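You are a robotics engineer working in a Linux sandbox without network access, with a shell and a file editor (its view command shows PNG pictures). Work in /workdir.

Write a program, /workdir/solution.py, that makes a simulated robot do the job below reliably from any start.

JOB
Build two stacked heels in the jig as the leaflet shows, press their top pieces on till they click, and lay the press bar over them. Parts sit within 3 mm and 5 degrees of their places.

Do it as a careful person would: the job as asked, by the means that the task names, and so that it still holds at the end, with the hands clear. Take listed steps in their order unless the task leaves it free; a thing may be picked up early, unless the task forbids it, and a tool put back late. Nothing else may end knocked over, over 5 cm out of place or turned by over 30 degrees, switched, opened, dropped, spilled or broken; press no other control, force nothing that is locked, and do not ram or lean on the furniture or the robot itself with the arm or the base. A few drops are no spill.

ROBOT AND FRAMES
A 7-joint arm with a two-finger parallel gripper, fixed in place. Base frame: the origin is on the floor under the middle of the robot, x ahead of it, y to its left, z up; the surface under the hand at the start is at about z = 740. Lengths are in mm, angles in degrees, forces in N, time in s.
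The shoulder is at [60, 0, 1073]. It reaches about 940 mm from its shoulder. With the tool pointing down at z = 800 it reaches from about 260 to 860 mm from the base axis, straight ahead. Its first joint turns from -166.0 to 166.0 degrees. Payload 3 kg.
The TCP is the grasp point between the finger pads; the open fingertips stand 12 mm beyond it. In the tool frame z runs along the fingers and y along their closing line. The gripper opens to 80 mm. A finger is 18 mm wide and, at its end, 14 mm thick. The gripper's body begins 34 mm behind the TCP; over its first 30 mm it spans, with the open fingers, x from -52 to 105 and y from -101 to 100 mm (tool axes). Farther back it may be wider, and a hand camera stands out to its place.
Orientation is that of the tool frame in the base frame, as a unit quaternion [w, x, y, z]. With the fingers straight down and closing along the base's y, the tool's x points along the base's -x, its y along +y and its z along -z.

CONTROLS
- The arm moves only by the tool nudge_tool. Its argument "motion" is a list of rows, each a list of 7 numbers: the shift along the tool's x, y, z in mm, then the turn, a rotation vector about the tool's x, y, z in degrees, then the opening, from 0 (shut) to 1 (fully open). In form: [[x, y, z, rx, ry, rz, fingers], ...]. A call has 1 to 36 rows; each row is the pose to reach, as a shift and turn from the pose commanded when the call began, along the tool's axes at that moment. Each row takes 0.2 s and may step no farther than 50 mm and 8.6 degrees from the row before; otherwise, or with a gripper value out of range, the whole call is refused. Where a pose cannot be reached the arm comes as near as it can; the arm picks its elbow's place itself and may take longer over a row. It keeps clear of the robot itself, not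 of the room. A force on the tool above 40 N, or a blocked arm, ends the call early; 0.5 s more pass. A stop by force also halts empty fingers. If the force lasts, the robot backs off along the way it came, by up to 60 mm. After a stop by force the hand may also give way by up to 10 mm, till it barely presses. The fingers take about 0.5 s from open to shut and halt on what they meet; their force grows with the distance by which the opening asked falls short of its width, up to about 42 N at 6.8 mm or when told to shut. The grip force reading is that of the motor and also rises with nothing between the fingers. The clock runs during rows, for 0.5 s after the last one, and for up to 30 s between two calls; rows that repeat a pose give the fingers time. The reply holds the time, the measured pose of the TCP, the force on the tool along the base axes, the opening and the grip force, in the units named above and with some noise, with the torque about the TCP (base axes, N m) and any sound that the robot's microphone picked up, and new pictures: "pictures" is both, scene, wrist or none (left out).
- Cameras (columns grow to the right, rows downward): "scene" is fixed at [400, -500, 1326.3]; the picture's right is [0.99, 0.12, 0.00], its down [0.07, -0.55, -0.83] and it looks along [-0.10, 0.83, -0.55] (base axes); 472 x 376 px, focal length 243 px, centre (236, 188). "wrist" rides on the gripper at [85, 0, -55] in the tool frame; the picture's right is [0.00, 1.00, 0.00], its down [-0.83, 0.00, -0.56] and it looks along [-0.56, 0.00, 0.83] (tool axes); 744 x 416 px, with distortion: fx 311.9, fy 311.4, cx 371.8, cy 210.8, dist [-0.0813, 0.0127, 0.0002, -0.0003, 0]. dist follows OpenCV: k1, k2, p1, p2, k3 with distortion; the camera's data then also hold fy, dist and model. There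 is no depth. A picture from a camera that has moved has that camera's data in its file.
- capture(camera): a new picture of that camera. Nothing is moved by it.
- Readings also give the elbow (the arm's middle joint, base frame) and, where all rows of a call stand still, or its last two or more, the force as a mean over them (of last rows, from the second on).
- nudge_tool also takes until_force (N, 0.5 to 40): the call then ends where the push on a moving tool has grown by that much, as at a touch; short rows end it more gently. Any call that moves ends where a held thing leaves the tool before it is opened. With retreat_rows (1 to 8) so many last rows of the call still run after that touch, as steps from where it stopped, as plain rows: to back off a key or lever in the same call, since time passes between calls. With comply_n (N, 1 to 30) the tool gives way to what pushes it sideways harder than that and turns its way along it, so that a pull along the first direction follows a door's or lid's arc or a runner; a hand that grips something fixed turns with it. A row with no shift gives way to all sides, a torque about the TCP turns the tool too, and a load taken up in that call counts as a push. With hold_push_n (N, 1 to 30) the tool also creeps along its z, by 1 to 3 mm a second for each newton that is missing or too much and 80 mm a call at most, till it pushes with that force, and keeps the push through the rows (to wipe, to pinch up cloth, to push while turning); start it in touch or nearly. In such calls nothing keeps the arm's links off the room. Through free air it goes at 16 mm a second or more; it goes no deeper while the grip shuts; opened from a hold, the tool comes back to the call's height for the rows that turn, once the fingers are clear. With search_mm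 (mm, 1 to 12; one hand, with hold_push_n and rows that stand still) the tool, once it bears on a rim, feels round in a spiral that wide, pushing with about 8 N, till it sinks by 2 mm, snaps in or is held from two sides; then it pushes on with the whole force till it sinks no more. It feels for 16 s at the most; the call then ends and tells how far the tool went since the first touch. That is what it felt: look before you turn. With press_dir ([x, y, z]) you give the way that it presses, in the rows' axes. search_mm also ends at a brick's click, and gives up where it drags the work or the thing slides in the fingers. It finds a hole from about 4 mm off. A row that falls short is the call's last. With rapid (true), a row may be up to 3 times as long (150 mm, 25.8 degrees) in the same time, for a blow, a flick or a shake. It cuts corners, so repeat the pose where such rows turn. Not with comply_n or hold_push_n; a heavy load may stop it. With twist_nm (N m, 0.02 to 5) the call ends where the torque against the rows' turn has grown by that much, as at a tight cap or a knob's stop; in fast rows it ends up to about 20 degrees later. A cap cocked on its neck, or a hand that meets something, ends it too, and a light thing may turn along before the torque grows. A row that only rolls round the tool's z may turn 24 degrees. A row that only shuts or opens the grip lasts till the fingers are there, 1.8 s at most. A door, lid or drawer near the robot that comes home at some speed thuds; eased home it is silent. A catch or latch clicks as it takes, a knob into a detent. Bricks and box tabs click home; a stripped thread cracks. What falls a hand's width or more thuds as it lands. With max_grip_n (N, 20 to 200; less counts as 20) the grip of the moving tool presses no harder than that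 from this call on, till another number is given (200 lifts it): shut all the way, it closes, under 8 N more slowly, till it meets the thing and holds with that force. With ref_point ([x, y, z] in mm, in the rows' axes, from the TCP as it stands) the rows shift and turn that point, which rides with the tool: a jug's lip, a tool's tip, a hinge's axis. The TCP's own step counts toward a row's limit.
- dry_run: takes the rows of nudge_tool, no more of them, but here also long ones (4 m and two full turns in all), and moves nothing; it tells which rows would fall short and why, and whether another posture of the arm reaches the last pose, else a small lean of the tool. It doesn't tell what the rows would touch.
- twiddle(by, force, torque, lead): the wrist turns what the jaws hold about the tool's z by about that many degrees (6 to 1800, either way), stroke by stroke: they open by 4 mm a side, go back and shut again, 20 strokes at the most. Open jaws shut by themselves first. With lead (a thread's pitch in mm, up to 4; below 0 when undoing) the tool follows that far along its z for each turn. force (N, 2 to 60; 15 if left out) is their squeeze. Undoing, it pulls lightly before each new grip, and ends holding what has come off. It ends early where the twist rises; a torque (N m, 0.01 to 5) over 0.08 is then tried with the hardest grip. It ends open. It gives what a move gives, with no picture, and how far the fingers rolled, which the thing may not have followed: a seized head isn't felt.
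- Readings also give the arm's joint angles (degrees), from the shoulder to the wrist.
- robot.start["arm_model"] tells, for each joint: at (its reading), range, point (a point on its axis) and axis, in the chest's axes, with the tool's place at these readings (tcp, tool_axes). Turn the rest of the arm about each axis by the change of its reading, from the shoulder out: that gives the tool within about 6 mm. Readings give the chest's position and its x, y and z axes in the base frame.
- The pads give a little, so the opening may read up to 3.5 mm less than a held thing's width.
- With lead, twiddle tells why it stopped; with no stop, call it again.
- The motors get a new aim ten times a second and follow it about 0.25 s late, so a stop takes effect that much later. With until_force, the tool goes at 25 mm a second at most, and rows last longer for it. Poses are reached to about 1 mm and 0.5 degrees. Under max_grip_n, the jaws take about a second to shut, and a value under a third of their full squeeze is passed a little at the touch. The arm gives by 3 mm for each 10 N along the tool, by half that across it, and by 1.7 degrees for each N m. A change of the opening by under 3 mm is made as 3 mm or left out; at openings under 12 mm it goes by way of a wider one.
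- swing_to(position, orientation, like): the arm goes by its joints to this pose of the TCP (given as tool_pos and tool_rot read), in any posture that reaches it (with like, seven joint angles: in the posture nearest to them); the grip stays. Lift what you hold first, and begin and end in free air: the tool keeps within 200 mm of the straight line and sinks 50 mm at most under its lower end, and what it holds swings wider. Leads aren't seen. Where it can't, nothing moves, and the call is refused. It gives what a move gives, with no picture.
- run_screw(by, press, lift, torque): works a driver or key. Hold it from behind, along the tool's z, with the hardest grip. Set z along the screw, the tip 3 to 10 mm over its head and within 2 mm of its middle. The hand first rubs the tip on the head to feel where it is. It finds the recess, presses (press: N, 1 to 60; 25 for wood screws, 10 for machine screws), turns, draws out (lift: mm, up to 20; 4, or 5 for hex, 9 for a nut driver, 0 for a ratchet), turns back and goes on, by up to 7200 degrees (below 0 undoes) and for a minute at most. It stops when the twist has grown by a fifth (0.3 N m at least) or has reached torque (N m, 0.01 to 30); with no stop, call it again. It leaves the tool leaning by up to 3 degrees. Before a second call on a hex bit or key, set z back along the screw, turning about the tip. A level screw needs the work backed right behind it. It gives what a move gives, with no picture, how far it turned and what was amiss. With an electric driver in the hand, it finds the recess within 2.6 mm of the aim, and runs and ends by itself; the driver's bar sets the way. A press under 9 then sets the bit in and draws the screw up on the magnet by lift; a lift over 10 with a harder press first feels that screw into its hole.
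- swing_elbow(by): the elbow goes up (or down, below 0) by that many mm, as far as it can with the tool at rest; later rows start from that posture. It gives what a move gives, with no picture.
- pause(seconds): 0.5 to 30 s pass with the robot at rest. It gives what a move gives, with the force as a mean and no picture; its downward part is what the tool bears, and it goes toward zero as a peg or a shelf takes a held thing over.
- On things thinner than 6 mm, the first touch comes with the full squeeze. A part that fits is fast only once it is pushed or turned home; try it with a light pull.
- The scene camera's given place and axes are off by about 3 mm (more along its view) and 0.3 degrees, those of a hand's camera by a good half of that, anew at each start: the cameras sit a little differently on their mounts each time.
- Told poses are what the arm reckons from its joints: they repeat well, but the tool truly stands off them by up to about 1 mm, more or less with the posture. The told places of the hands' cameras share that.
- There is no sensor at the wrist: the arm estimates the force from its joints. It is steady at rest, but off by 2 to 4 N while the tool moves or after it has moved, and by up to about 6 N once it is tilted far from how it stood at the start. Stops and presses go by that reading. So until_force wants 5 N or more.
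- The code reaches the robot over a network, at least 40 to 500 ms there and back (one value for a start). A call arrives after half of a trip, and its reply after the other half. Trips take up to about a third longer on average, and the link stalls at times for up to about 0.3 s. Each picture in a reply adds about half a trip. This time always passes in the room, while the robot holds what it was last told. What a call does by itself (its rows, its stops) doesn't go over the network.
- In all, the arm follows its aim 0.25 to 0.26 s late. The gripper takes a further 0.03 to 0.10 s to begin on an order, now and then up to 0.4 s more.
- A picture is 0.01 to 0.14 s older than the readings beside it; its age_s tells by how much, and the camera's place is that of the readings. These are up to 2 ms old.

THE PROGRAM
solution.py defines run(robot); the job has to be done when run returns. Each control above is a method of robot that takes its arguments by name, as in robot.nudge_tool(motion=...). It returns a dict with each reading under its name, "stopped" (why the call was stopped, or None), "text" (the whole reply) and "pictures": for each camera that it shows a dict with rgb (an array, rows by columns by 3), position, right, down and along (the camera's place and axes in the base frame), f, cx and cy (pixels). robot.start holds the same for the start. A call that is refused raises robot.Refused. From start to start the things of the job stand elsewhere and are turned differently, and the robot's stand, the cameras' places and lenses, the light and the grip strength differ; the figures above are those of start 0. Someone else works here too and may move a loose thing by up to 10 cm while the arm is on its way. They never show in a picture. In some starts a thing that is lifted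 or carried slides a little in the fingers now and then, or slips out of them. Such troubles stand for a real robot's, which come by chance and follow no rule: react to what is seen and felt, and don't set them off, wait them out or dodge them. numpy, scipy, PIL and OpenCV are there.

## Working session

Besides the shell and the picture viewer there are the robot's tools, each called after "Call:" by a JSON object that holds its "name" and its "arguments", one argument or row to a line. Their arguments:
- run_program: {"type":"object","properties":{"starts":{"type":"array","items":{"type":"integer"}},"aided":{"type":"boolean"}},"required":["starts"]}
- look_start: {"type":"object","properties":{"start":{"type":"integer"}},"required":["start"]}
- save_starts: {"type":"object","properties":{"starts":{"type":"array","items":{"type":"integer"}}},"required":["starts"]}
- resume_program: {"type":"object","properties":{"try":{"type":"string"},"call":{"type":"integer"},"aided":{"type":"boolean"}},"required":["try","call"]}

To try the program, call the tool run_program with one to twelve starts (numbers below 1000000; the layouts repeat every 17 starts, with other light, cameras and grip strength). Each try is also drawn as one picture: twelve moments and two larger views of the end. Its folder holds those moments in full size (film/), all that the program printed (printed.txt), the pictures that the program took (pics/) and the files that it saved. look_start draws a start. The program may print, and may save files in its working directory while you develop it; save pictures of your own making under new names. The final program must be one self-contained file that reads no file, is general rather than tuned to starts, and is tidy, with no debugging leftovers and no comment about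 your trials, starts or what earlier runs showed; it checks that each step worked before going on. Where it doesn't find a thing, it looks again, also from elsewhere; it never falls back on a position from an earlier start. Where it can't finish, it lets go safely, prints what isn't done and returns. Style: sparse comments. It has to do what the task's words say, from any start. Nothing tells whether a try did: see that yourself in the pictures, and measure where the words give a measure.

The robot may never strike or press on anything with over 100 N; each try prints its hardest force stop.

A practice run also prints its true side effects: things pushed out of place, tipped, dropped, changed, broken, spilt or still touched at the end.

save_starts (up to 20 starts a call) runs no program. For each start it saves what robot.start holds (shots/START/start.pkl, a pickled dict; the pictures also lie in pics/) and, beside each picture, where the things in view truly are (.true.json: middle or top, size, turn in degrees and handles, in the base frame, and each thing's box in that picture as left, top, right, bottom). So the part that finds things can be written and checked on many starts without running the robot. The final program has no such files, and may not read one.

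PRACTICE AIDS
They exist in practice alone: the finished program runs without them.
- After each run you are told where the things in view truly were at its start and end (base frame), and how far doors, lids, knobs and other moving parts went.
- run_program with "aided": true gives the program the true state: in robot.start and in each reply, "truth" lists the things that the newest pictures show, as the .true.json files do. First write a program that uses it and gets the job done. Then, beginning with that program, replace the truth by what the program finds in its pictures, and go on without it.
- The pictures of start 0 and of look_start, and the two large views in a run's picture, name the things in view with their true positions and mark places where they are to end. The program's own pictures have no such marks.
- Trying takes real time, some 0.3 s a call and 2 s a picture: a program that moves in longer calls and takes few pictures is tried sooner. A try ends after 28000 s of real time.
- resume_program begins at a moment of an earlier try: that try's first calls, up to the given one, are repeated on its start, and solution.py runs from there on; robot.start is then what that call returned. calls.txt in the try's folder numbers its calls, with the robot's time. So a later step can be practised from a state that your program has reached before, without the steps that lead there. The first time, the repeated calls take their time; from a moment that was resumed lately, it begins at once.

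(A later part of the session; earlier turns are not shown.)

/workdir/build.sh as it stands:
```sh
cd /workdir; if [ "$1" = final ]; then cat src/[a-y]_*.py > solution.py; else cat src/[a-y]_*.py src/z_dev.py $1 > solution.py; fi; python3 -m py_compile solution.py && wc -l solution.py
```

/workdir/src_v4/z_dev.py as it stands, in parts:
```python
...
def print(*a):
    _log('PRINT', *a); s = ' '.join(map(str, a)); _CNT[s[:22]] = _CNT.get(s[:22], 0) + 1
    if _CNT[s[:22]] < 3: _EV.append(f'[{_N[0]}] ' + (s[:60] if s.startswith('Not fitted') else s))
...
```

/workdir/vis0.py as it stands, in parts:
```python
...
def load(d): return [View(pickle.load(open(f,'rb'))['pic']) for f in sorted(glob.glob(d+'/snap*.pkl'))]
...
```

View /workdir/runs/035_start301/film.png

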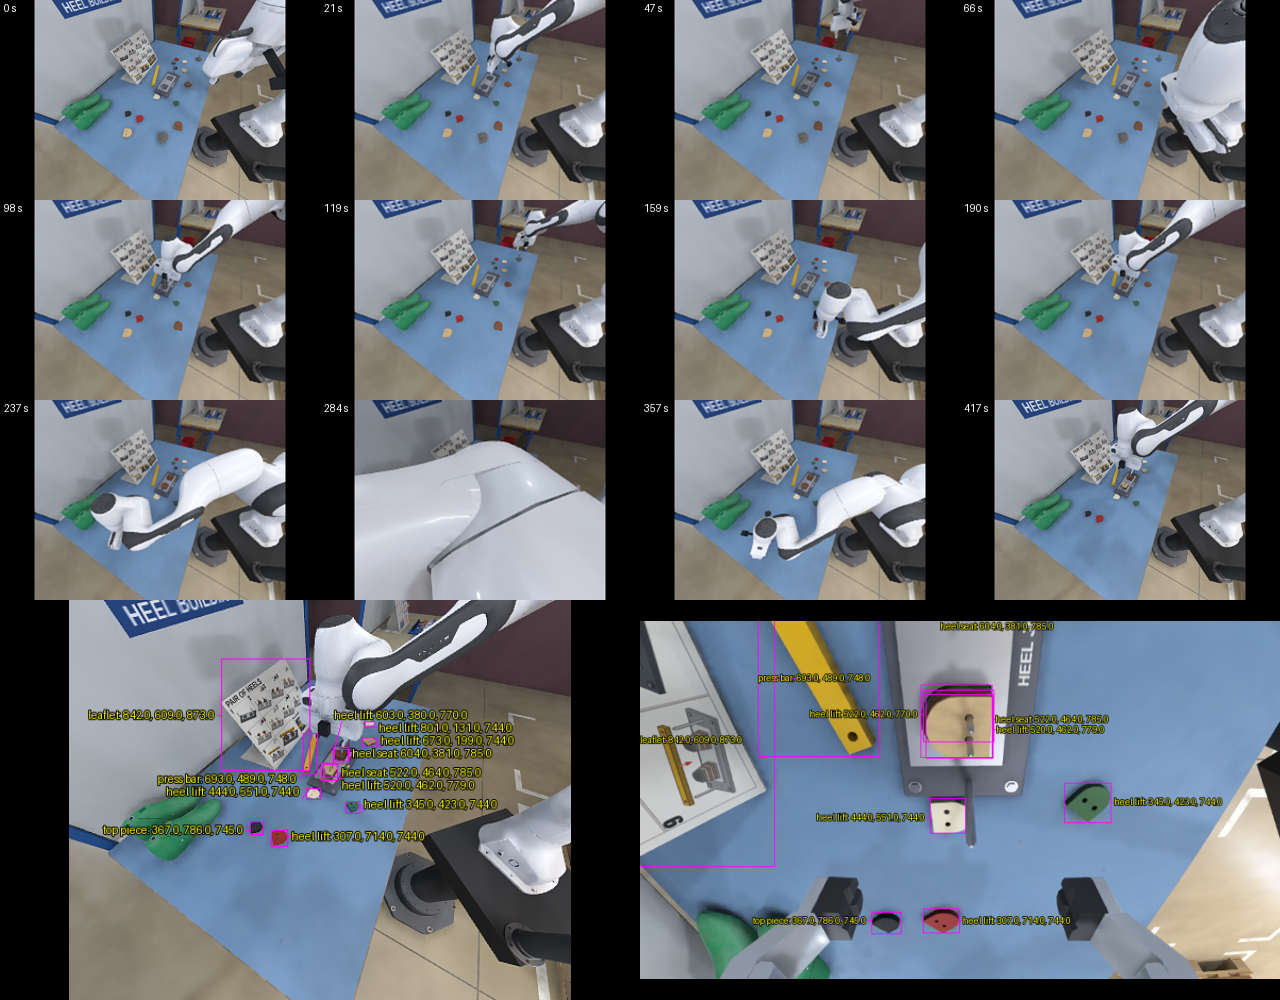

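```bash
cd /workdir && sh build.sh final && rm -rf src_v5 && cp -r src src_v5 && awk 'length>120' solution.py | wc -l; grep -n "open(\|pickle\|imwrite\|DEV" solution.py; python3 -m pyflakes solution.py 2>&1 | head; md5sum solution.py
```

```text
1392 solution.py
0
python3.13: No module named pyflakes
ccfd90e2386df94832a87098eefaa2bc  solution.py
```

Call:
{"name": "run_program", "arguments": {
  "starts": [312,313,314,315,316,317,318,319,320,321,322,323]
}}

```text
start 312: the program ran to its end; ended at 734 s after 355 calls; force stops 0; side effects: none; picture: runs/036_start312/film.png
truly, at the start (base frame, mm): heel seat middle [512.0, 445.0, 773.0], turned -97.0 degrees; heel lift middle [616.0, 402.0, 744.0], turned 140.0 degrees; heel lift middle [705.0, 187.0, 744.0], turned -55.0 degrees; heel lift middle [377.0, 177.0, 744.0], turned 1.0 degrees; heel lift middle [494.0, 156.0, 744.0], turned 24.0 degrees; heel lift middle [632.0, 274.0, 744.0], turned -12.0 degrees; heel seat middle [400.0, -291.0, 773.0], turned 36.0 degrees; heel lift middle [455.0, 19.0, 744.0], turned -146.0 degrees; heel lift middle [539.0, -557.0, 744.0], turned -98.0 degrees; heel lift middle [505.0, -197.0, 744.0], turned 127.0 degrees; heel lift middle [635.0, -306.0, 744.0], turned 80.0 degrees; heel lift middle [393.0, -192.0, 744.0], turned 166.0 degrees; press bar middle [732.0, -210.0, 748.0], turned -92.0 degrees; top piece middle [742.0, 388.0, 745.0], turned -34.0 degrees; top piece middle [732.0, 108.0, 745.0], turned -27.0 degrees
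truly, at the end (base frame, mm): heel seat middle [598.0, 58.0, 785.0], turned -90.0 degrees; heel lift middle [597.0, 58.0, 770.0], turned -90.0 degrees; heel lift middle [595.0, 58.0, 779.0], turned -90.0 degrees; heel lift middle [593.0, 58.0, 788.0], turned -91.0 degrees; heel lift middle [591.0, 58.0, 797.0], turned -91.0 degrees; heel lift middle [589.0, 59.0, 806.0], turned -90.0 degrees; heel seat middle [597.0, -58.0, 785.0], turned -89.0 degrees; heel lift middle [596.0, -59.0, 770.0], turned -89.0 degrees; heel lift middle [595.0, -59.0, 779.0], turned -90.0 degrees; heel lift middle [593.0, -59.0, 788.0], turned -89.0 degrees; heel lift middle [590.0, -59.0, 797.0], turned -89.0 degrees; heel lift middle [588.0, -59.0, 806.0], turned -89.0 degrees; press bar middle [585.0, 0.0, 830.0], turned -90.0 degrees; top piece middle [587.0, 58.0, 817.0], turned -90.0 degrees; top piece middle [587.0, -59.0, 817.0], turned -90.0 degrees; leaflet middle [951.0, -45.0, 873.0], turned -87.0 degrees
Setback with a tan lift: the arm did not get to its goal (stopped in row 1: the held thing left the tool; the commanded pose is now the measured one).
Both heels are built and the press bar lies on them.

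start 313: the program ran to its end; ended at 735 s after 355 calls; force stops 0; side effects: none; picture: runs/036_start313/film.png
truly, at the start (base frame, mm): heel seat middle [307.0, 756.0, 773.0], turned -177.0 degrees; heel lift middle [52.0, 754.0, 744.0], turned 33.0 degrees; heel lift middle [224.0, 490.0, 744.0], turned -83.0 degrees; heel lift middle [375.0, 671.0, 744.0], turned 131.0 degrees; heel lift middle [271.0, 414.0, 744.0], turned -107.0 degrees; heel lift middle [209.0, 736.0, 744.0], turned -42.0 degrees; heel seat middle [379.0, 357.0, 773.0], turned -164.0 degrees; heel lift middle [796.0, 438.0, 744.0], turned -1.0 degrees; heel lift middle [599.0, 339.0, 744.0], turned -121.0 degrees; heel lift middle [820.0, 203.0, 744.0], turned 13.0 degrees; heel lift middle [686.0, 290.0, 744.0], turned 1.0 degrees; heel lift middle [485.0, 177.0, 744.0], turned 26.0 degrees; press bar middle [552.0, 552.0, 748.0], turned 153.0 degrees; top piece middle [254.0, 602.0, 745.0], turned 166.0 degrees; top piece middle [729.0, 378.0, 745.0], turned -162.0 degrees
truly, at the end (base frame, mm): heel seat middle [417.0, 499.0, 785.0], turned -46.0 degrees; heel lift middle [416.0, 499.0, 770.0], turned -45.0 degrees; heel lift middle [414.0, 497.0, 779.0], turned -45.0 degrees; heel lift middle [413.0, 495.0, 788.0], turned -46.0 degrees; heel lift middle [412.0, 494.0, 797.0], turned -46.0 degrees; heel lift middle [411.0, 493.0, 806.0], turned -44.0 degrees; heel seat middle [499.0, 417.0, 785.0], turned -45.0 degrees; heel lift middle [497.0, 415.0, 770.0], turned -45.0 degrees; heel lift middle [496.0, 414.0, 779.0], turned -46.0 degrees; heel lift middle [494.0, 413.0, 788.0], turned -45.0 degrees; heel lift middle [494.0, 411.0, 797.0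], turned -45.0 degrees; heel lift middle [492.0, 410.0, 806.0], turned -45.0 degrees; press bar middle [449.0, 450.0, 830.0], turned 135.0 degrees; top piece middle [409.0, 492.0, 817.0], turned -46.0 degrees; top piece middle [491.0, 409.0, 817.0], turned -46.0 degrees; leaflet middle [684.0, 728.0, 873.0], turned -40.0 degrees
Both heels are built and the press bar lies on them.

start 314: the program ran to its end; ended at 895 s after 410 calls; force stops 0; side effects: none; picture: runs/036_start314/film.png
truly, at the start (base frame, mm): heel seat middle [523.0, 384.0, 773.0], turned -107.0 degrees; heel lift middle [644.0, 152.0, 744.0], turned -179.0 degrees; heel lift middle [489.0, 243.0, 744.0], turned -85.0 degrees; heel lift middle [423.0, 90.0, 744.0], turned -148.0 degrees; heel lift middle [700.0, 270.0, 744.0], turned -96.0 degrees; heel lift middle [784.0, -62.0, 744.0], turned -72.0 degrees; heel seat middle [760.0, -323.0, 773.0], turned -137.0 degrees; heel lift middle [586.0, -328.0, 744.0], turned 102.0 degrees; heel lift middle [418.0, -585.0, 744.0], turned -95.0 degrees; heel lift middle [652.0, -469.0, 744.0], turned -164.0 degrees; heel lift middle [509.0, -561.0, 744.0], turned -154.0 degrees; heel lift middle [768.0, -510.0, 744.0], turned -23.0 degrees; press bar middle [684.0, -170.0, 748.0], turned -90.0 degrees; top piece middle [611.0, 62.0, 745.0], turned -81.0 degrees; top piece middle [574.0, -473.0, 745.0], turned -168.0 degrees
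truly, at the end (base frame, mm): heel seat middle [597.0, -92.0, 785.0], turned -90.0 degrees; heel lift middle [595.0, -92.0, 770.0], turned -89.0 degrees; heel lift middle [594.0, -92.0, 779.0], turned -89.0 degrees; heel lift middle [592.0, -92.0, 788.0], turned -90.0 degrees; heel lift middle [590.0, -91.0, 797.0], turned -90.0 degrees; heel lift middle [588.0, -92.0, 806.0], turned -90.0 degrees; heel seat middle [597.0, -209.0, 785.0], turned -90.0 degrees; heel lift middle [596.0, -208.0, 770.0], turned -89.0 degrees; heel lift middle [593.0, -208.0, 779.0], turned -90.0 degrees; heel lift middle [592.0, -208.0, 788.0], turned -90.0 degrees; heel lift middle [590.0, -209.0, 797.0], turned -90.0 degrees; heel lift middle [589.0, -209.0, 806.0], turned -90.0 degrees; press bar middle [586.0, -150.0, 830.0], turned -90.0 degrees; top piece middle [587.0, -92.0, 817.0], turned -90.0 degrees; top piece middle [587.0, -209.0, 817.0], turned -90.0 degrees; leaflet middle [943.0, -141.0, 873.0], turned -95.0 degrees
Setback with a green lift: the arm did not get to its goal (stopped in row 6: the arm was blocked; the commanded pose is now the measured one).
Both heels are built and the press bar lies on them.

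start 315: the program ran to its end; ended at 780 s after 386 calls; force stops 0; side effects: none; picture: runs/036_start315/film.png
truly, at the start (base frame, mm): heel seat middle [296.0, 752.0, 773.0], turned 14.0 degrees; heel lift middle [477.0, 668.0, 744.0], turned -72.0 degrees; heel lift middle [230.0, 601.0, 744.0], turned -39.0 degrees; heel lift middle [314.0, 392.0, 744.0], turned 57.0 degrees; heel lift middle [383.0, 450.0, 744.0], turned 129.0 degrees; heel lift middle [420.0, 554.0, 744.0], turned 60.0 degrees; heel seat middle [414.0, 340.0, 773.0], turned 153.0 degrees; heel lift middle [788.0, 349.0, 744.0], turned 17.0 degrees; heel lift middle [899.0, -35.0, 744.0], turned 85.0 degrees; heel lift middle [852.0, 164.0, 744.0], turned 80.0 degrees; heel lift middle [860.0, 275.0, 744.0], turned 113.0 degrees; heel lift middle [620.0, 137.0, 744.0], turned 173.0 degrees; press bar middle [643.0, 507.0, 748.0], turned -46.0 degrees; top piece middle [336.0, 564.0, 745.0], turned 138.0 degrees; top piece middle [800.0, 54.0, 745.0], turned 46.0 degrees
truly, at the end (base frame, mm): heel seat middle [523.0, 463.0, 785.0], turned -45.0 degrees; heel lift middle [521.0, 462.0, 770.0], turned -46.0 degrees; heel lift middle [520.0, 461.0, 779.0], turned -45.0 degrees; heel lift middle [519.0, 459.0, 788.0], turned -45.0 degrees; heel lift middle [518.0, 459.0, 797.0], turned -45.0 degrees; heel lift middle [516.0, 458.0, 806.0], turned -45.0 degrees; heel seat middle [605.0, 381.0, 785.0], turned -44.0 degrees; heel lift middle [604.0, 380.0, 770.0], turned -45.0 degrees; heel lift middle [603.0, 379.0, 779.0], turned -45.0 degrees; heel lift middle [602.0, 378.0, 788.0], turned -44.0 degrees; heel lift middle [601.0, 376.0, 797.0], turned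 -44.0 degrees; heel lift middle [599.0, 375.0, 806.0], turned -45.0 degrees; press bar middle [555.0, 413.0, 830.0], turned -45.0 degrees; top piece middle [515.0, 456.0, 817.0], turned -45.0 degrees; top piece middle [598.0, 374.0, 817.0], turned -45.0 degrees; leaflet middle [768.0, 667.0, 873.0], turned -48.0 degrees
Both heels are built and the press bar lies on them.

start 316: the program ran to its end; ended at 818 s after 381 calls; force stops 0; side effects: none; picture: runs/036_start316/film.png
truly, at the start (base frame, mm): heel seat middle [149.0, 774.0, 773.0], turned -100.0 degrees; heel lift middle [441.0, 681.0, 744.0], turned -125.0 degrees; heel lift middle [296.0, 529.0, 744.0], turned 26.0 degrees; heel lift middle [372.0, 291.0, 744.0], turned -71.0 degrees; heel lift middle [220.0, 466.0, 744.0], turned 132.0 degrees; heel lift middle [641.0, 404.0, 744.0], turned -76.0 degrees; heel seat middle [891.0, 111.0, 773.0], turned 17.0 degrees; heel lift middle [683.0, 306.0, 744.0], turned 71.0 degrees; heel lift middle [755.0, 173.0, 744.0], turned 159.0 degrees; heel lift middle [800.0, 31.0, 744.0], turned 81.0 degrees; heel lift middle [451.0, 217.0, 744.0], turned 58.0 degrees; heel lift middle [560.0, 106.0, 744.0], turned -112.0 degrees; press bar middle [610.0, 541.0, 748.0], turned -43.0 degrees; top piece middle [322.0, 721.0, 745.0], turned 64.0 degrees; top piece middle [684.0, 136.0, 745.0], turned 29.0 degrees
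truly, at the end (base frame, mm): heel seat middle [452.0, 464.0, 785.0], turned -46.0 degrees; heel lift middle [452.0, 462.0, 770.0], turned -46.0 degrees; heel lift middle [450.0, 462.0, 779.0], turned -46.0 degrees; heel lift middle [449.0, 461.0, 788.0], turned -46.0 degrees; heel lift middle [447.0, 459.0, 797.0], turned -46.0 degrees; heel lift middle [446.0, 457.0, 806.0], turned -43.0 degrees; heel seat middle [534.0, 381.0, 785.0], turned -45.0 degrees; heel lift middle [532.0, 380.0, 770.0], turned -45.0 degrees; heel lift middle [532.0, 378.0, 779.0], turned -45.0 degrees; heel lift middle [530.0, 378.0, 788.0], turned -45.0 degrees; heel lift middle [529.0, 376.0, 797.0], turned -45.0 degrees; heel lift middle [527.0, 374.0, 806.0], turned -45.0 degrees; press bar middle [484.0, 415.0, 830.0], turned -45.0 degrees; top piece middle [445.0, 456.0, 817.0], turned -45.0 degrees; top piece middle [526.0, 374.0, 817.0], turned -45.0 degrees; leaflet middle [788.0, 606.0, 873.0], turned -57.0 degrees
Setback with a cream lift: the jaws missed the cream lift.
Both heels are built and the press bar lies on them.

start 317: the program ran to its end; ended at 791 s after 350 calls; force stops 0; side effects: none; picture: runs/036_start317/film.png
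truly, at the start (base frame, mm): heel seat middle [349.0, 713.0, 773.0], turned 79.0 degrees; heel lift middle [116.0, 557.0, 744.0], turned 123.0 degrees; heel lift middle [481.0, 666.0, 744.0], turned 137.0 degrees; heel lift middle [230.0, 497.0, 744.0], turned 1.0 degrees; heel lift middle [246.0, 741.0, 744.0], turned 16.0 degrees; heel lift middle [298.0, 431.0, 744.0], turned 175.0 degrees; heel seat middle [421.0, 197.0, 773.0], turned 46.0 degrees; heel lift middle [623.0, 352.0, 744.0], turned -31.0 degrees; heel lift middle [560.0, 277.0, 744.0], turned 1.0 degrees; heel lift middle [811.0, 239.0, 744.0], turned 51.0 degrees; heel lift middle [839.0, 389.0, 744.0], turned 35.0 degrees; heel lift middle [641.0, 33.0, 744.0], turned 141.0 degrees; press bar middle [622.0, 465.0, 748.0], turned 132.0 degrees; top piece middle [199.0, 645.0, 745.0], turned 81.0 degrees; top piece middle [697.0, 295.0, 745.0], turned 14.0 degrees
truly, at the end (base frame, mm): heel seat middle [417.0, 499.0, 785.0], turned -46.0 degrees; heel lift middle [416.0, 498.0, 770.0], turned -46.0 degrees; heel lift middle [414.0, 497.0, 779.0], turned -46.0 degrees; heel lift middle [413.0, 496.0, 788.0], turned -46.0 degrees; heel lift middle [412.0, 494.0, 797.0], turned -46.0 degrees; heel lift middle [411.0, 493.0, 806.0], turned -46.0 degrees; heel seat middle [499.0, 417.0, 785.0], turned -45.0 degrees; heel lift middle [498.0, 416.0, 770.0], turned -46.0 degrees; heel lift middle [497.0, 414.0, 779.0], turned -45.0 degrees; heel lift middle [495.0, 413.0, 788.0], turned -45.0 degrees; heel lift middle [494.0, 412.0, 797.0], turned -45.0 degrees; heel lift middle [493.0, 411.0, 806.0], turned -45.0 degrees; press bar middle [450.0, 449.0, 830.0], turned 135.0 degrees; top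 piece middle [409.0, 492.0, 817.0], turned -45.0 degrees; top piece middle [492.0, 410.0, 817.0], turned -45.0 degrees; leaflet middle [649.0, 761.0, 873.0], turned -49.0 degrees
Both heels are built and the press bar lies on them.

start 318: the program ran to its end; ended at 794 s after 390 calls; force stops 0; side effects: none; picture: runs/036_start318/film.png
truly, at the start (base frame, mm): heel seat middle [143.0, 599.0, 773.0], turned -179.0 degrees; heel lift middle [183.0, 482.0, 744.0], turned -123.0 degrees; heel lift middle [235.0, 802.0, 744.0], turned 159.0 degrees; heel lift middle [307.0, 714.0, 744.0], turned 178.0 degrees; heel lift middle [444.0, 551.0, 744.0], turned 137.0 degrees; heel lift middle [345.0, 423.0, 744.0], turned -172.0 degrees; heel seat middle [796.0, -44.0, 773.0], turned 175.0 degrees; heel lift middle [493.0, 255.0, 744.0], turned 16.0 degrees; heel lift middle [673.0, 199.0, 744.0], turned -76.0 degrees; heel lift middle [873.0, 199.0, 744.0], turned 21.0 degrees; heel lift middle [801.0, 131.0, 744.0], turned 160.0 degrees; heel lift middle [818.0, 258.0, 744.0], turned 34.0 degrees; press bar middle [693.0, 489.0, 748.0], turned -26.0 degrees; top piece middle [367.0, 786.0, 745.0], turned 177.0 degrees; top piece middle [734.0, 267.0, 745.0], turned 152.0 degrees
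truly, at the end (base frame, mm): heel seat middle [523.0, 464.0, 785.0], turned -45.0 degrees; heel lift middle [521.0, 463.0, 770.0], turned -45.0 degrees; heel lift middle [520.0, 462.0, 779.0], turned -45.0 degrees; heel lift middle [519.0, 460.0, 788.0], turned -45.0 degrees; heel lift middle [517.0, 459.0, 797.0], turned -45.0 degrees; heel lift middle [516.0, 457.0, 806.0], turned -45.0 degrees; heel seat middle [605.0, 382.0, 785.0], turned -44.0 degrees; heel lift middle [605.0, 380.0, 770.0], turned -45.0 degrees; heel lift middle [603.0, 379.0, 779.0], turned -45.0 degrees; heel lift middle [602.0, 378.0, 788.0], turned -45.0 degrees; heel lift middle [601.0, 377.0, 797.0], turned -45.0 degrees; heel lift middle [599.0, 375.0, 806.0], turned -44.0 degrees; press bar middle [556.0, 414.0, 830.0], turned -45.0 degrees; top piece middle [515.0, 456.0, 817.0], turned -45.0 degrees; top piece middle [598.0, 374.0, 817.0], turned -45.0 degrees; leaflet middle [842.0, 609.0, 873.0], turned -41.0 degrees
Both heels are built and the press bar lies on them.

start 319: the program ran to its end; ended at 908 s after 452 calls; force stops 0; side effects: none; picture: runs/036_start319/film.png
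truly, at the start (base frame, mm): heel seat middle [170.0, 705.0, 773.0], turned 50.0 degrees; heel lift middle [257.0, 533.0, 744.0], turned 131.0 degrees; heel lift middle [140.0, 583.0, 744.0], turned -48.0 degrees; heel lift middle [403.0, 664.0, 744.0], turned 30.0 degrees; heel lift middle [205.0, 815.0, 744.0], turned 176.0 degrees; heel lift middle [356.0, 605.0, 744.0], turned -15.0 degrees; heel seat middle [548.0, 235.0, 773.0], turned 176.0 degrees; heel lift middle [699.0, 220.0, 744.0], turned -23.0 degrees; heel lift middle [738.0, 113.0, 744.0], turned -175.0 degrees; heel lift middle [778.0, 305.0, 744.0], turned 86.0 degrees; heel lift middle [621.0, 7.0, 744.0], turned 143.0 degrees; heel lift middle [299.0, 383.0, 744.0], turned -34.0 degrees; press bar middle [625.0, 491.0, 748.0], turned -60.0 degrees; top piece middle [433.0, 742.0, 745.0], turned 77.0 degrees; top piece middle [864.0, 175.0, 745.0], turned 10.0 degrees
truly, at the end (base frame, mm): heel seat middle [417.0, 499.0, 785.0], turned -45.0 degrees; heel lift middle [416.0, 498.0, 770.0], turned -45.0 degrees; heel lift middle [414.0, 497.0, 779.0], turned -46.0 degrees; heel lift middle [412.0, 495.0, 788.0], turned -45.0 degrees; heel lift middle [411.0, 494.0, 797.0], turned -45.0 degrees; heel lift middle [410.0, 493.0, 806.0], turned -45.0 degrees; heel seat middle [499.0, 417.0, 785.0], turned -44.0 degrees; heel lift middle [498.0, 415.0, 770.0], turned -42.0 degrees; heel lift middle [497.0, 414.0, 779.0], turned -44.0 degrees; heel lift middle [496.0, 413.0, 788.0], turned -44.0 degrees; heel lift middle [494.0, 411.0, 797.0], turned -45.0 degrees; heel lift middle [493.0, 410.0, 806.0], turned -45.0 degrees; press bar middle [450.0, 449.0, 830.0], turned -45.0 degrees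; top piece middle [409.0, 492.0, 817.0], turned -45.0 degrees; top piece middle [492.0, 409.0, 817.0], turned -45.0 degrees; leaflet middle [747.0, 630.0, 873.0], turned -41.0 degrees
Setback with a heel seat: the heel seat has slid too far in the fingers.
Setback with a tan lift: the arm did not get to its goal (stopped in row 36: the held thing left the tool; the commanded pose is now the measured one).
Setback with a green lift: the arm did not get to its goal (stopped in row 5: the held thing left the tool; the commanded pose is now the measured one).
Both heels are built and the press bar lies on them.

start 320: the program ran to its end; ended at 891 s after 399 calls; force stops 0; side effects: none; picture: runs/036_start320/film.png
truly, at the start (base frame, mm): heel seat middle [692.0, 429.0, 773.0], turned -23.0 degrees; heel lift middle [555.0, 312.0, 744.0], turned 147.0 degrees; heel lift middle [727.0, 184.0, 744.0], turned -73.0 degrees; heel lift middle [604.0, 135.0, 744.0], turned -162.0 degrees; heel lift middle [437.0, 456.0, 744.0], turned 80.0 degrees; heel lift middle [759.0, -119.0, 744.0], turned -49.0 degrees; heel seat middle [851.0, -300.0, 773.0], turned -146.0 degrees; heel lift middle [769.0, -525.0, 744.0], turned 147.0 degrees; heel lift middle [376.0, -297.0, 744.0], turned 142.0 degrees; heel lift middle [394.0, -491.0, 744.0], turned -85.0 degrees; heel lift middle [763.0, -204.0, 744.0], turned 164.0 degrees; heel lift middle [685.0, -301.0, 744.0], turned -48.0 degrees; press bar middle [696.0, -114.0, 748.0], turned -89.0 degrees; top piece middle [726.0, 269.0, 745.0], turned 39.0 degrees; top piece middle [436.0, -186.0, 745.0], turned 140.0 degrees
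truly, at the end (base frame, mm): heel seat middle [598.0, 8.0, 785.0], turned -91.0 degrees; heel lift middle [596.0, 8.0, 770.0], turned -90.0 degrees; heel lift middle [595.0, 9.0, 779.0], turned -91.0 degrees; heel lift middle [592.0, 8.0, 788.0], turned -91.0 degrees; heel lift middle [590.0, 9.0, 797.0], turned -91.0 degrees; heel lift middle [588.0, 9.0, 806.0], turned -91.0 degrees; heel seat middle [597.0, -108.0, 785.0], turned -90.0 degrees; heel lift middle [595.0, -109.0, 770.0], turned -90.0 degrees; heel lift middle [594.0, -109.0, 779.0], turned -90.0 degrees; heel lift middle [593.0, -108.0, 788.0], turned -90.0 degrees; heel lift middle [590.0, -108.0, 797.0], turned -90.0 degrees; heel lift middle [588.0, -109.0, 806.0], turned -90.0 degrees; press bar middle [586.0, -51.0, 830.0], turned -90.0 degrees; top piece middle [587.0, 8.0, 817.0], turned -91.0 degrees; top piece middle [587.0, -108.0, 817.0], turned -90.0 degrees; leaflet middle [915.0, 44.0, 873.0], turned -87.0 degrees
Both heels are built and the press bar lies on them.

start 321: the program ran to its end; ended at 884 s after 432 calls; force stops 0; side effects: none; picture: runs/036_start321/film.png
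truly, at the start (base frame, mm): heel seat middle [458.0, 349.0, 773.0], turned 22.0 degrees; heel lift middle [622.0, 410.0, 744.0], turned -166.0 degrees; heel lift middle [701.0, 11.0, 744.0], turned -177.0 degrees; heel lift middle [506.0, 204.0, 744.0], turned -127.0 degrees; heel lift middle [629.0, 147.0, 744.0], turned 123.0 degrees; heel lift middle [812.0, 93.0, 744.0], turned -5.0 degrees; heel seat middle [537.0, -379.0, 773.0], turned -77.0 degrees; heel lift middle [560.0, -277.0, 744.0], turned 14.0 degrees; heel lift middle [443.0, -651.0, 744.0], turned -150.0 degrees; heel lift middle [659.0, -567.0, 744.0], turned 21.0 degrees; heel lift middle [739.0, -439.0, 744.0], turned 29.0 degrees; heel lift middle [392.0, -497.0, 744.0], turned 29.0 degrees; press bar middle [746.0, -222.0, 748.0], turned 97.0 degrees; top piece middle [622.0, 263.0, 745.0], turned 88.0 degrees; top piece middle [424.0, -281.0, 745.0], turned -154.0 degrees
truly, at the end (base frame, mm): heel seat middle [596.0, -42.0, 785.0], turned -90.0 degrees; heel lift middle [594.0, -42.0, 770.0], turned -90.0 degrees; heel lift middle [593.0, -42.0, 779.0], turned -90.0 degrees; heel lift middle [592.0, -42.0, 788.0], turned -90.0 degrees; heel lift middle [590.0, -42.0, 797.0], turned -90.0 degrees; heel lift middle [588.0, -42.0, 806.0], turned -92.0 degrees; heel seat middle [597.0, -158.0, 785.0], turned -90.0 degrees; heel lift middle [596.0, -159.0, 770.0], turned -90.0 degrees; heel lift middle [594.0, -158.0, 779.0], turned -90.0 degrees; heel lift middle [592.0, -158.0, 788.0], turned -90.0 degrees; heel lift middle [590.0, -158.0, 797.0], turned -89.0 degrees; heel lift middle [588.0, -158.0, 806.0], turned -90.0 degrees; press bar middle [585.0, -101.0, 830.0], turned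 90.0 degrees; top piece middle [586.0, -42.0, 817.0], turned -90.0 degrees; top piece middle [587.0, -159.0, 817.0], turned -90.0 degrees; leaflet middle [918.0, -173.0, 873.0], turned -85.0 degrees
Setback with a heel seat: the heel seat has shifted in the fingers.
Both heels are built and the press bar lies on them.

start 322: the program ran to its end; ended at 1036 s after 435 calls; force stops 0; side effects: none; picture: runs/036_start322/film.png
truly, at the start (base frame, mm): heel seat middle [600.0, 626.0, 773.0], turned 57.0 degrees; heel lift middle [692.0, 322.0, 744.0], turned 109.0 degrees; heel lift middle [775.0, 415.0, 744.0], turned 95.0 degrees; heel lift middle [407.0, 521.0, 744.0], turned -74.0 degrees; heel lift middle [392.0, 225.0, 744.0], turned 128.0 degrees; heel lift middle [477.0, 158.0, 744.0], turned -82.0 degrees; heel seat middle [590.0, -26.0, 773.0], turned -33.0 degrees; heel lift middle [754.0, -112.0, 744.0], turned -169.0 degrees; heel lift middle [370.0, -22.0, 744.0], turned -83.0 degrees; heel lift middle [866.0, -231.0, 744.0], turned -48.0 degrees; heel lift middle [588.0, -168.0, 744.0], turned 105.0 degrees; heel lift middle [457.0, -284.0, 744.0], turned 70.0 degrees; press bar middle [724.0, 103.0, 748.0], turned -69.0 degrees; top piece middle [567.0, 333.0, 745.0], turned -76.0 degrees; top piece middle [647.0, -289.0, 745.0], turned -28.0 degrees
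truly, at the end (base frame, mm): heel seat middle [597.0, 208.0, 785.0], turned -91.0 degrees; heel lift middle [596.0, 209.0, 770.0], turned -91.0 degrees; heel lift middle [594.0, 209.0, 779.0], turned -91.0 degrees; heel lift middle [593.0, 209.0, 788.0], turned -91.0 degrees; heel lift middle [591.0, 209.0, 797.0], turned -90.0 degrees; heel lift middle [588.0, 209.0, 806.0], turned -91.0 degrees; heel seat middle [598.0, 92.0, 785.0], turned -89.0 degrees; heel lift middle [596.0, 92.0, 770.0], turned -89.0 degrees; heel lift middle [594.0, 92.0, 779.0], turned -90.0 degrees; heel lift middle [592.0, 92.0, 788.0], turned -90.0 degrees; heel lift middle [590.0, 92.0, 797.0], turned -89.0 degrees; heel lift middle [589.0, 91.0, 806.0], turned -89.0 degrees; press bar middle [585.0, 150.0, 830.0], turned -90.0 degrees; top piece middle [587.0, 209.0, 817.0], turned -90.0 degrees; top piece middle [587.0, 92.0, 817.0], turned -90.0 degrees; leaflet middle [928.0, 75.0, 873.0], turned -84.0 degrees
Setback with a green lift: the arm did not get to its goal (stopped in row 15: the held thing left the tool; the commanded pose is now the measured one).
Setback with a press bar: the arm did not get to its goal (stopped in row 5: the held thing left the tool; the commanded pose is now the measured one).
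Both heels are built and the press bar lies on them.

start 323: the program ran to its end; ended at 752 s after 388 calls; force stops 0; side effects: none; picture: runs/036_start323/film.png
truly, at the start (base frame, mm): heel seat middle [352.0, 509.0, 773.0], turned -132.0 degrees; heel lift middle [134.0, 492.0, 744.0], turned -42.0 degrees; heel lift middle [403.0, 721.0, 744.0], turned -55.0 degrees; heel lift middle [407.0, 576.0, 744.0], turned 34.0 degrees; heel lift middle [155.0, 633.0, 744.0], turned -61.0 degrees; heel lift middle [258.0, 558.0, 744.0], turned -90.0 degrees; heel seat middle [705.0, 274.0, 773.0], turned 99.0 degrees; heel lift middle [421.0, 366.0, 744.0], turned -64.0 degrees; heel lift middle [855.0, 70.0, 744.0], turned 0.0 degrees; heel lift middle [850.0, 319.0, 744.0], turned 22.0 degrees; heel lift middle [817.0, 201.0, 744.0], turned 118.0 degrees; heel lift middle [627.0, 87.0, 744.0], turned -19.0 degrees; press bar middle [613.0, 481.0, 748.0], turned -44.0 degrees; top piece middle [226.0, 446.0, 745.0], turned -127.0 degrees; top piece middle [549.0, 258.0, 745.0], turned -175.0 degrees
truly, at the end (base frame, mm): heel seat middle [522.0, 464.0, 785.0], turned -45.0 degrees; heel lift middle [521.0, 462.0, 770.0], turned -45.0 degrees; heel lift middle [519.0, 461.0, 779.0], turned -45.0 degrees; heel lift middle [518.0, 460.0, 788.0], turned -46.0 degrees; heel lift middle [517.0, 459.0, 797.0], turned -45.0 degrees; heel lift middle [516.0, 458.0, 806.0], turned -45.0 degrees; heel seat middle [605.0, 381.0, 785.0], turned -44.0 degrees; heel lift middle [604.0, 379.0, 770.0], turned -44.0 degrees; heel lift middle [603.0, 378.0, 779.0], turned -44.0 degrees; heel lift middle [602.0, 377.0, 788.0], turned -44.0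 degrees; heel lift middle [601.0, 375.0, 797.0], turned -44.0 degrees; heel lift middle [599.0, 375.0, 806.0], turned -44.0 degrees; press bar middle [555.0, 414.0, 830.0], turned -45.0 degrees; top piece middle [515.0, 456.0, 817.0], turned -45.0 degrees; top piece middle [598.0, 373.0, 817.0], turned -45.0 degrees; leaflet middle [810.0, 635.0, 873.0], turned -55.0 degrees
Setback with a heel seat: the heel seat is not where it was.
Both heels are built and the press bar lies on them.
```

```bash
cd /workdir && R=runs/036_start314; cat $R/printed.txt; grep -v "nudge_tool$\|swing_to$" $R/calls.txt | head; ls $R/film; python3 - <<'EOF'
import json,glob
for f in sorted(glob.glob('/workdir/runs/036_start314/pics/*_wrist.json'))[-32:]:
    d=json.load(open(f)); print(f[-14:-11],d['position'],d['along'],d['right'])
EOF
```

```text
Setback with a green lift: the arm did not get to its goal (stopped in row 6: the arm was blocked; the commanded pose is now the measured one).
Both heels are built and the press bar lies on them.
00_0s.png
01_39s.png
02_68s.png
03_112s.png
04_148s.png
05_214s.png
06_269s.png
07_387s.png
08_480s.png
09_658s.png
10_769s.png
11_895s.png
265 [690.6, 182.4, 885.5] [0.0542, 0.5603, -0.8265] [-0.9952, 0.0974, 0.0008]
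273 [591.8, -178.4, 903.4] [-0.0005, 0.5582, -0.8297] [-1.0, -0.0012, -0.0002]
281 [590.1, -164.3, 919.6] [0.0025, 0.5679, -0.8231] [-1.0, -0.0009, -0.0037]
286 [583.4, -524.2, 885.3] [-0.5091, -0.243, -0.8257] [0.4357, -0.9, -0.0039]
293 [589.4, -122.6, 901.8] [-0.0004, -0.5629, -0.8266] [1.0, -0.0068, 0.0041]
302 [588.2, -137.7, 918.4] [0.0096, -0.5632, -0.8263] [0.9999, 0.0112, 0.0039]
306 [697.9, -91.1, 885.4] [0.5259, 0.166, -0.8341] [-0.2933, 0.956, 0.0052]
319 [772.9, -83.1, 883.9] [-0.177, 0.5356, -0.8257] [-0.9497, -0.3131, 0.0004]
326 [589.2, -178.0, 902.8] [-0.0021, 0.5591, -0.8291] [-1.0, 0.002, 0.0039]
335 [586.8, -163.9, 927.5] [0.0086, 0.5627, -0.8266] [-0.9999, 0.0108, -0.0031]
339 [804.8, -533.2, 925.0] [-0.031, 0.0268, -0.9992] [-0.5391, -0.8422, -0.0058]
348 [687.9, -503.4, 887.5] [-0.0193, 0.0228, -0.9996] [-0.725, -0.6888, -0.0018]
358 [472.9, -415.4, 1028.7] [0.1966, -0.1964, -0.9606] [0.7159, 0.6982, 0.0038]
360 [459.5, -323.9, 1028.1] [0.214, -0.1777, -0.9605] [0.6275, 0.7787, -0.0042]
362 [560.3, -323.3, 1028.0] [0.239, -0.1489, -0.9596] [0.5401, 0.8416, 0.0039]
364 [571.0, -418.9, 904.4] [0.4435, -0.3423, -0.8283] [0.6114, 0.7913, 0.0002]
372 [588.7, -123.6, 901.9] [-0.0007, -0.5579, -0.83] [1.0, -0.0033, 0.0014]
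380 [587.4, -137.5, 924.4] [0.0007, -0.5674, -0.8234] [1.0, 0.0051, -0.0027]
383 [625.0, -22.8, 887.0] [-0.0904, 0.5544, -0.8273] [-0.9867, -0.1625, -0.001]
391 [586.7, -177.2, 901.2] [-0.0005, 0.5594, -0.8289] [-1.0, -0.0005, 0.0004]
398 [587.1, -162.6, 935.6] [0.0, 0.5582, -0.8297] [-1.0, -0.001, -0.0007]
401 [553.6, -383.6, 885.3] [0.1031, -0.552, -0.8275] [0.9806, 0.1958, -0.0085]
414 [637.4, -417.7, 884.1] [-0.4195, -0.374, -0.8271] [0.6651, -0.7468, 0.0003]
421 [586.8, -123.6, 901.5] [-0.0009, -0.5597, -0.8287] [1.0, -0.0011, -0.0002]
429 [585.8, -138.3, 935.8] [0.0001, -0.5615, -0.8274] [1.0, -0.0014, 0.001]
431 [646.3, -315.8, 993.9] [0.142, 0.5384, -0.8307] [-0.966, 0.2587, 0.0025]
438 [611.3, -199.8, 1028.0] [0.2599, -0.0919, -0.9613] [0.3379, 0.9412, 0.0014]
440 [561.3, -116.9, 1027.6] [0.2732, -0.067, -0.9597] [0.2281, 0.9736, -0.0031]
442 [650.9, -66.6, 1027.9] [0.2773, -0.0345, -0.9602] [0.1137, 0.9935, -0.0028]
445 [729.5, -6.5, 981.5] [-0.004, -0.5548, -0.832] [1.0, -0.0053, -0.0014]
452 [583.7, -64.9, 939.8] [-0.0052, -0.5643, -0.8256] [1.0, -0.0044, -0.0033]
460 [585.3, -79.3, 945.2] [-0.001, -0.5709, -0.821] [1.0, -0.0028, 0.0008]
```

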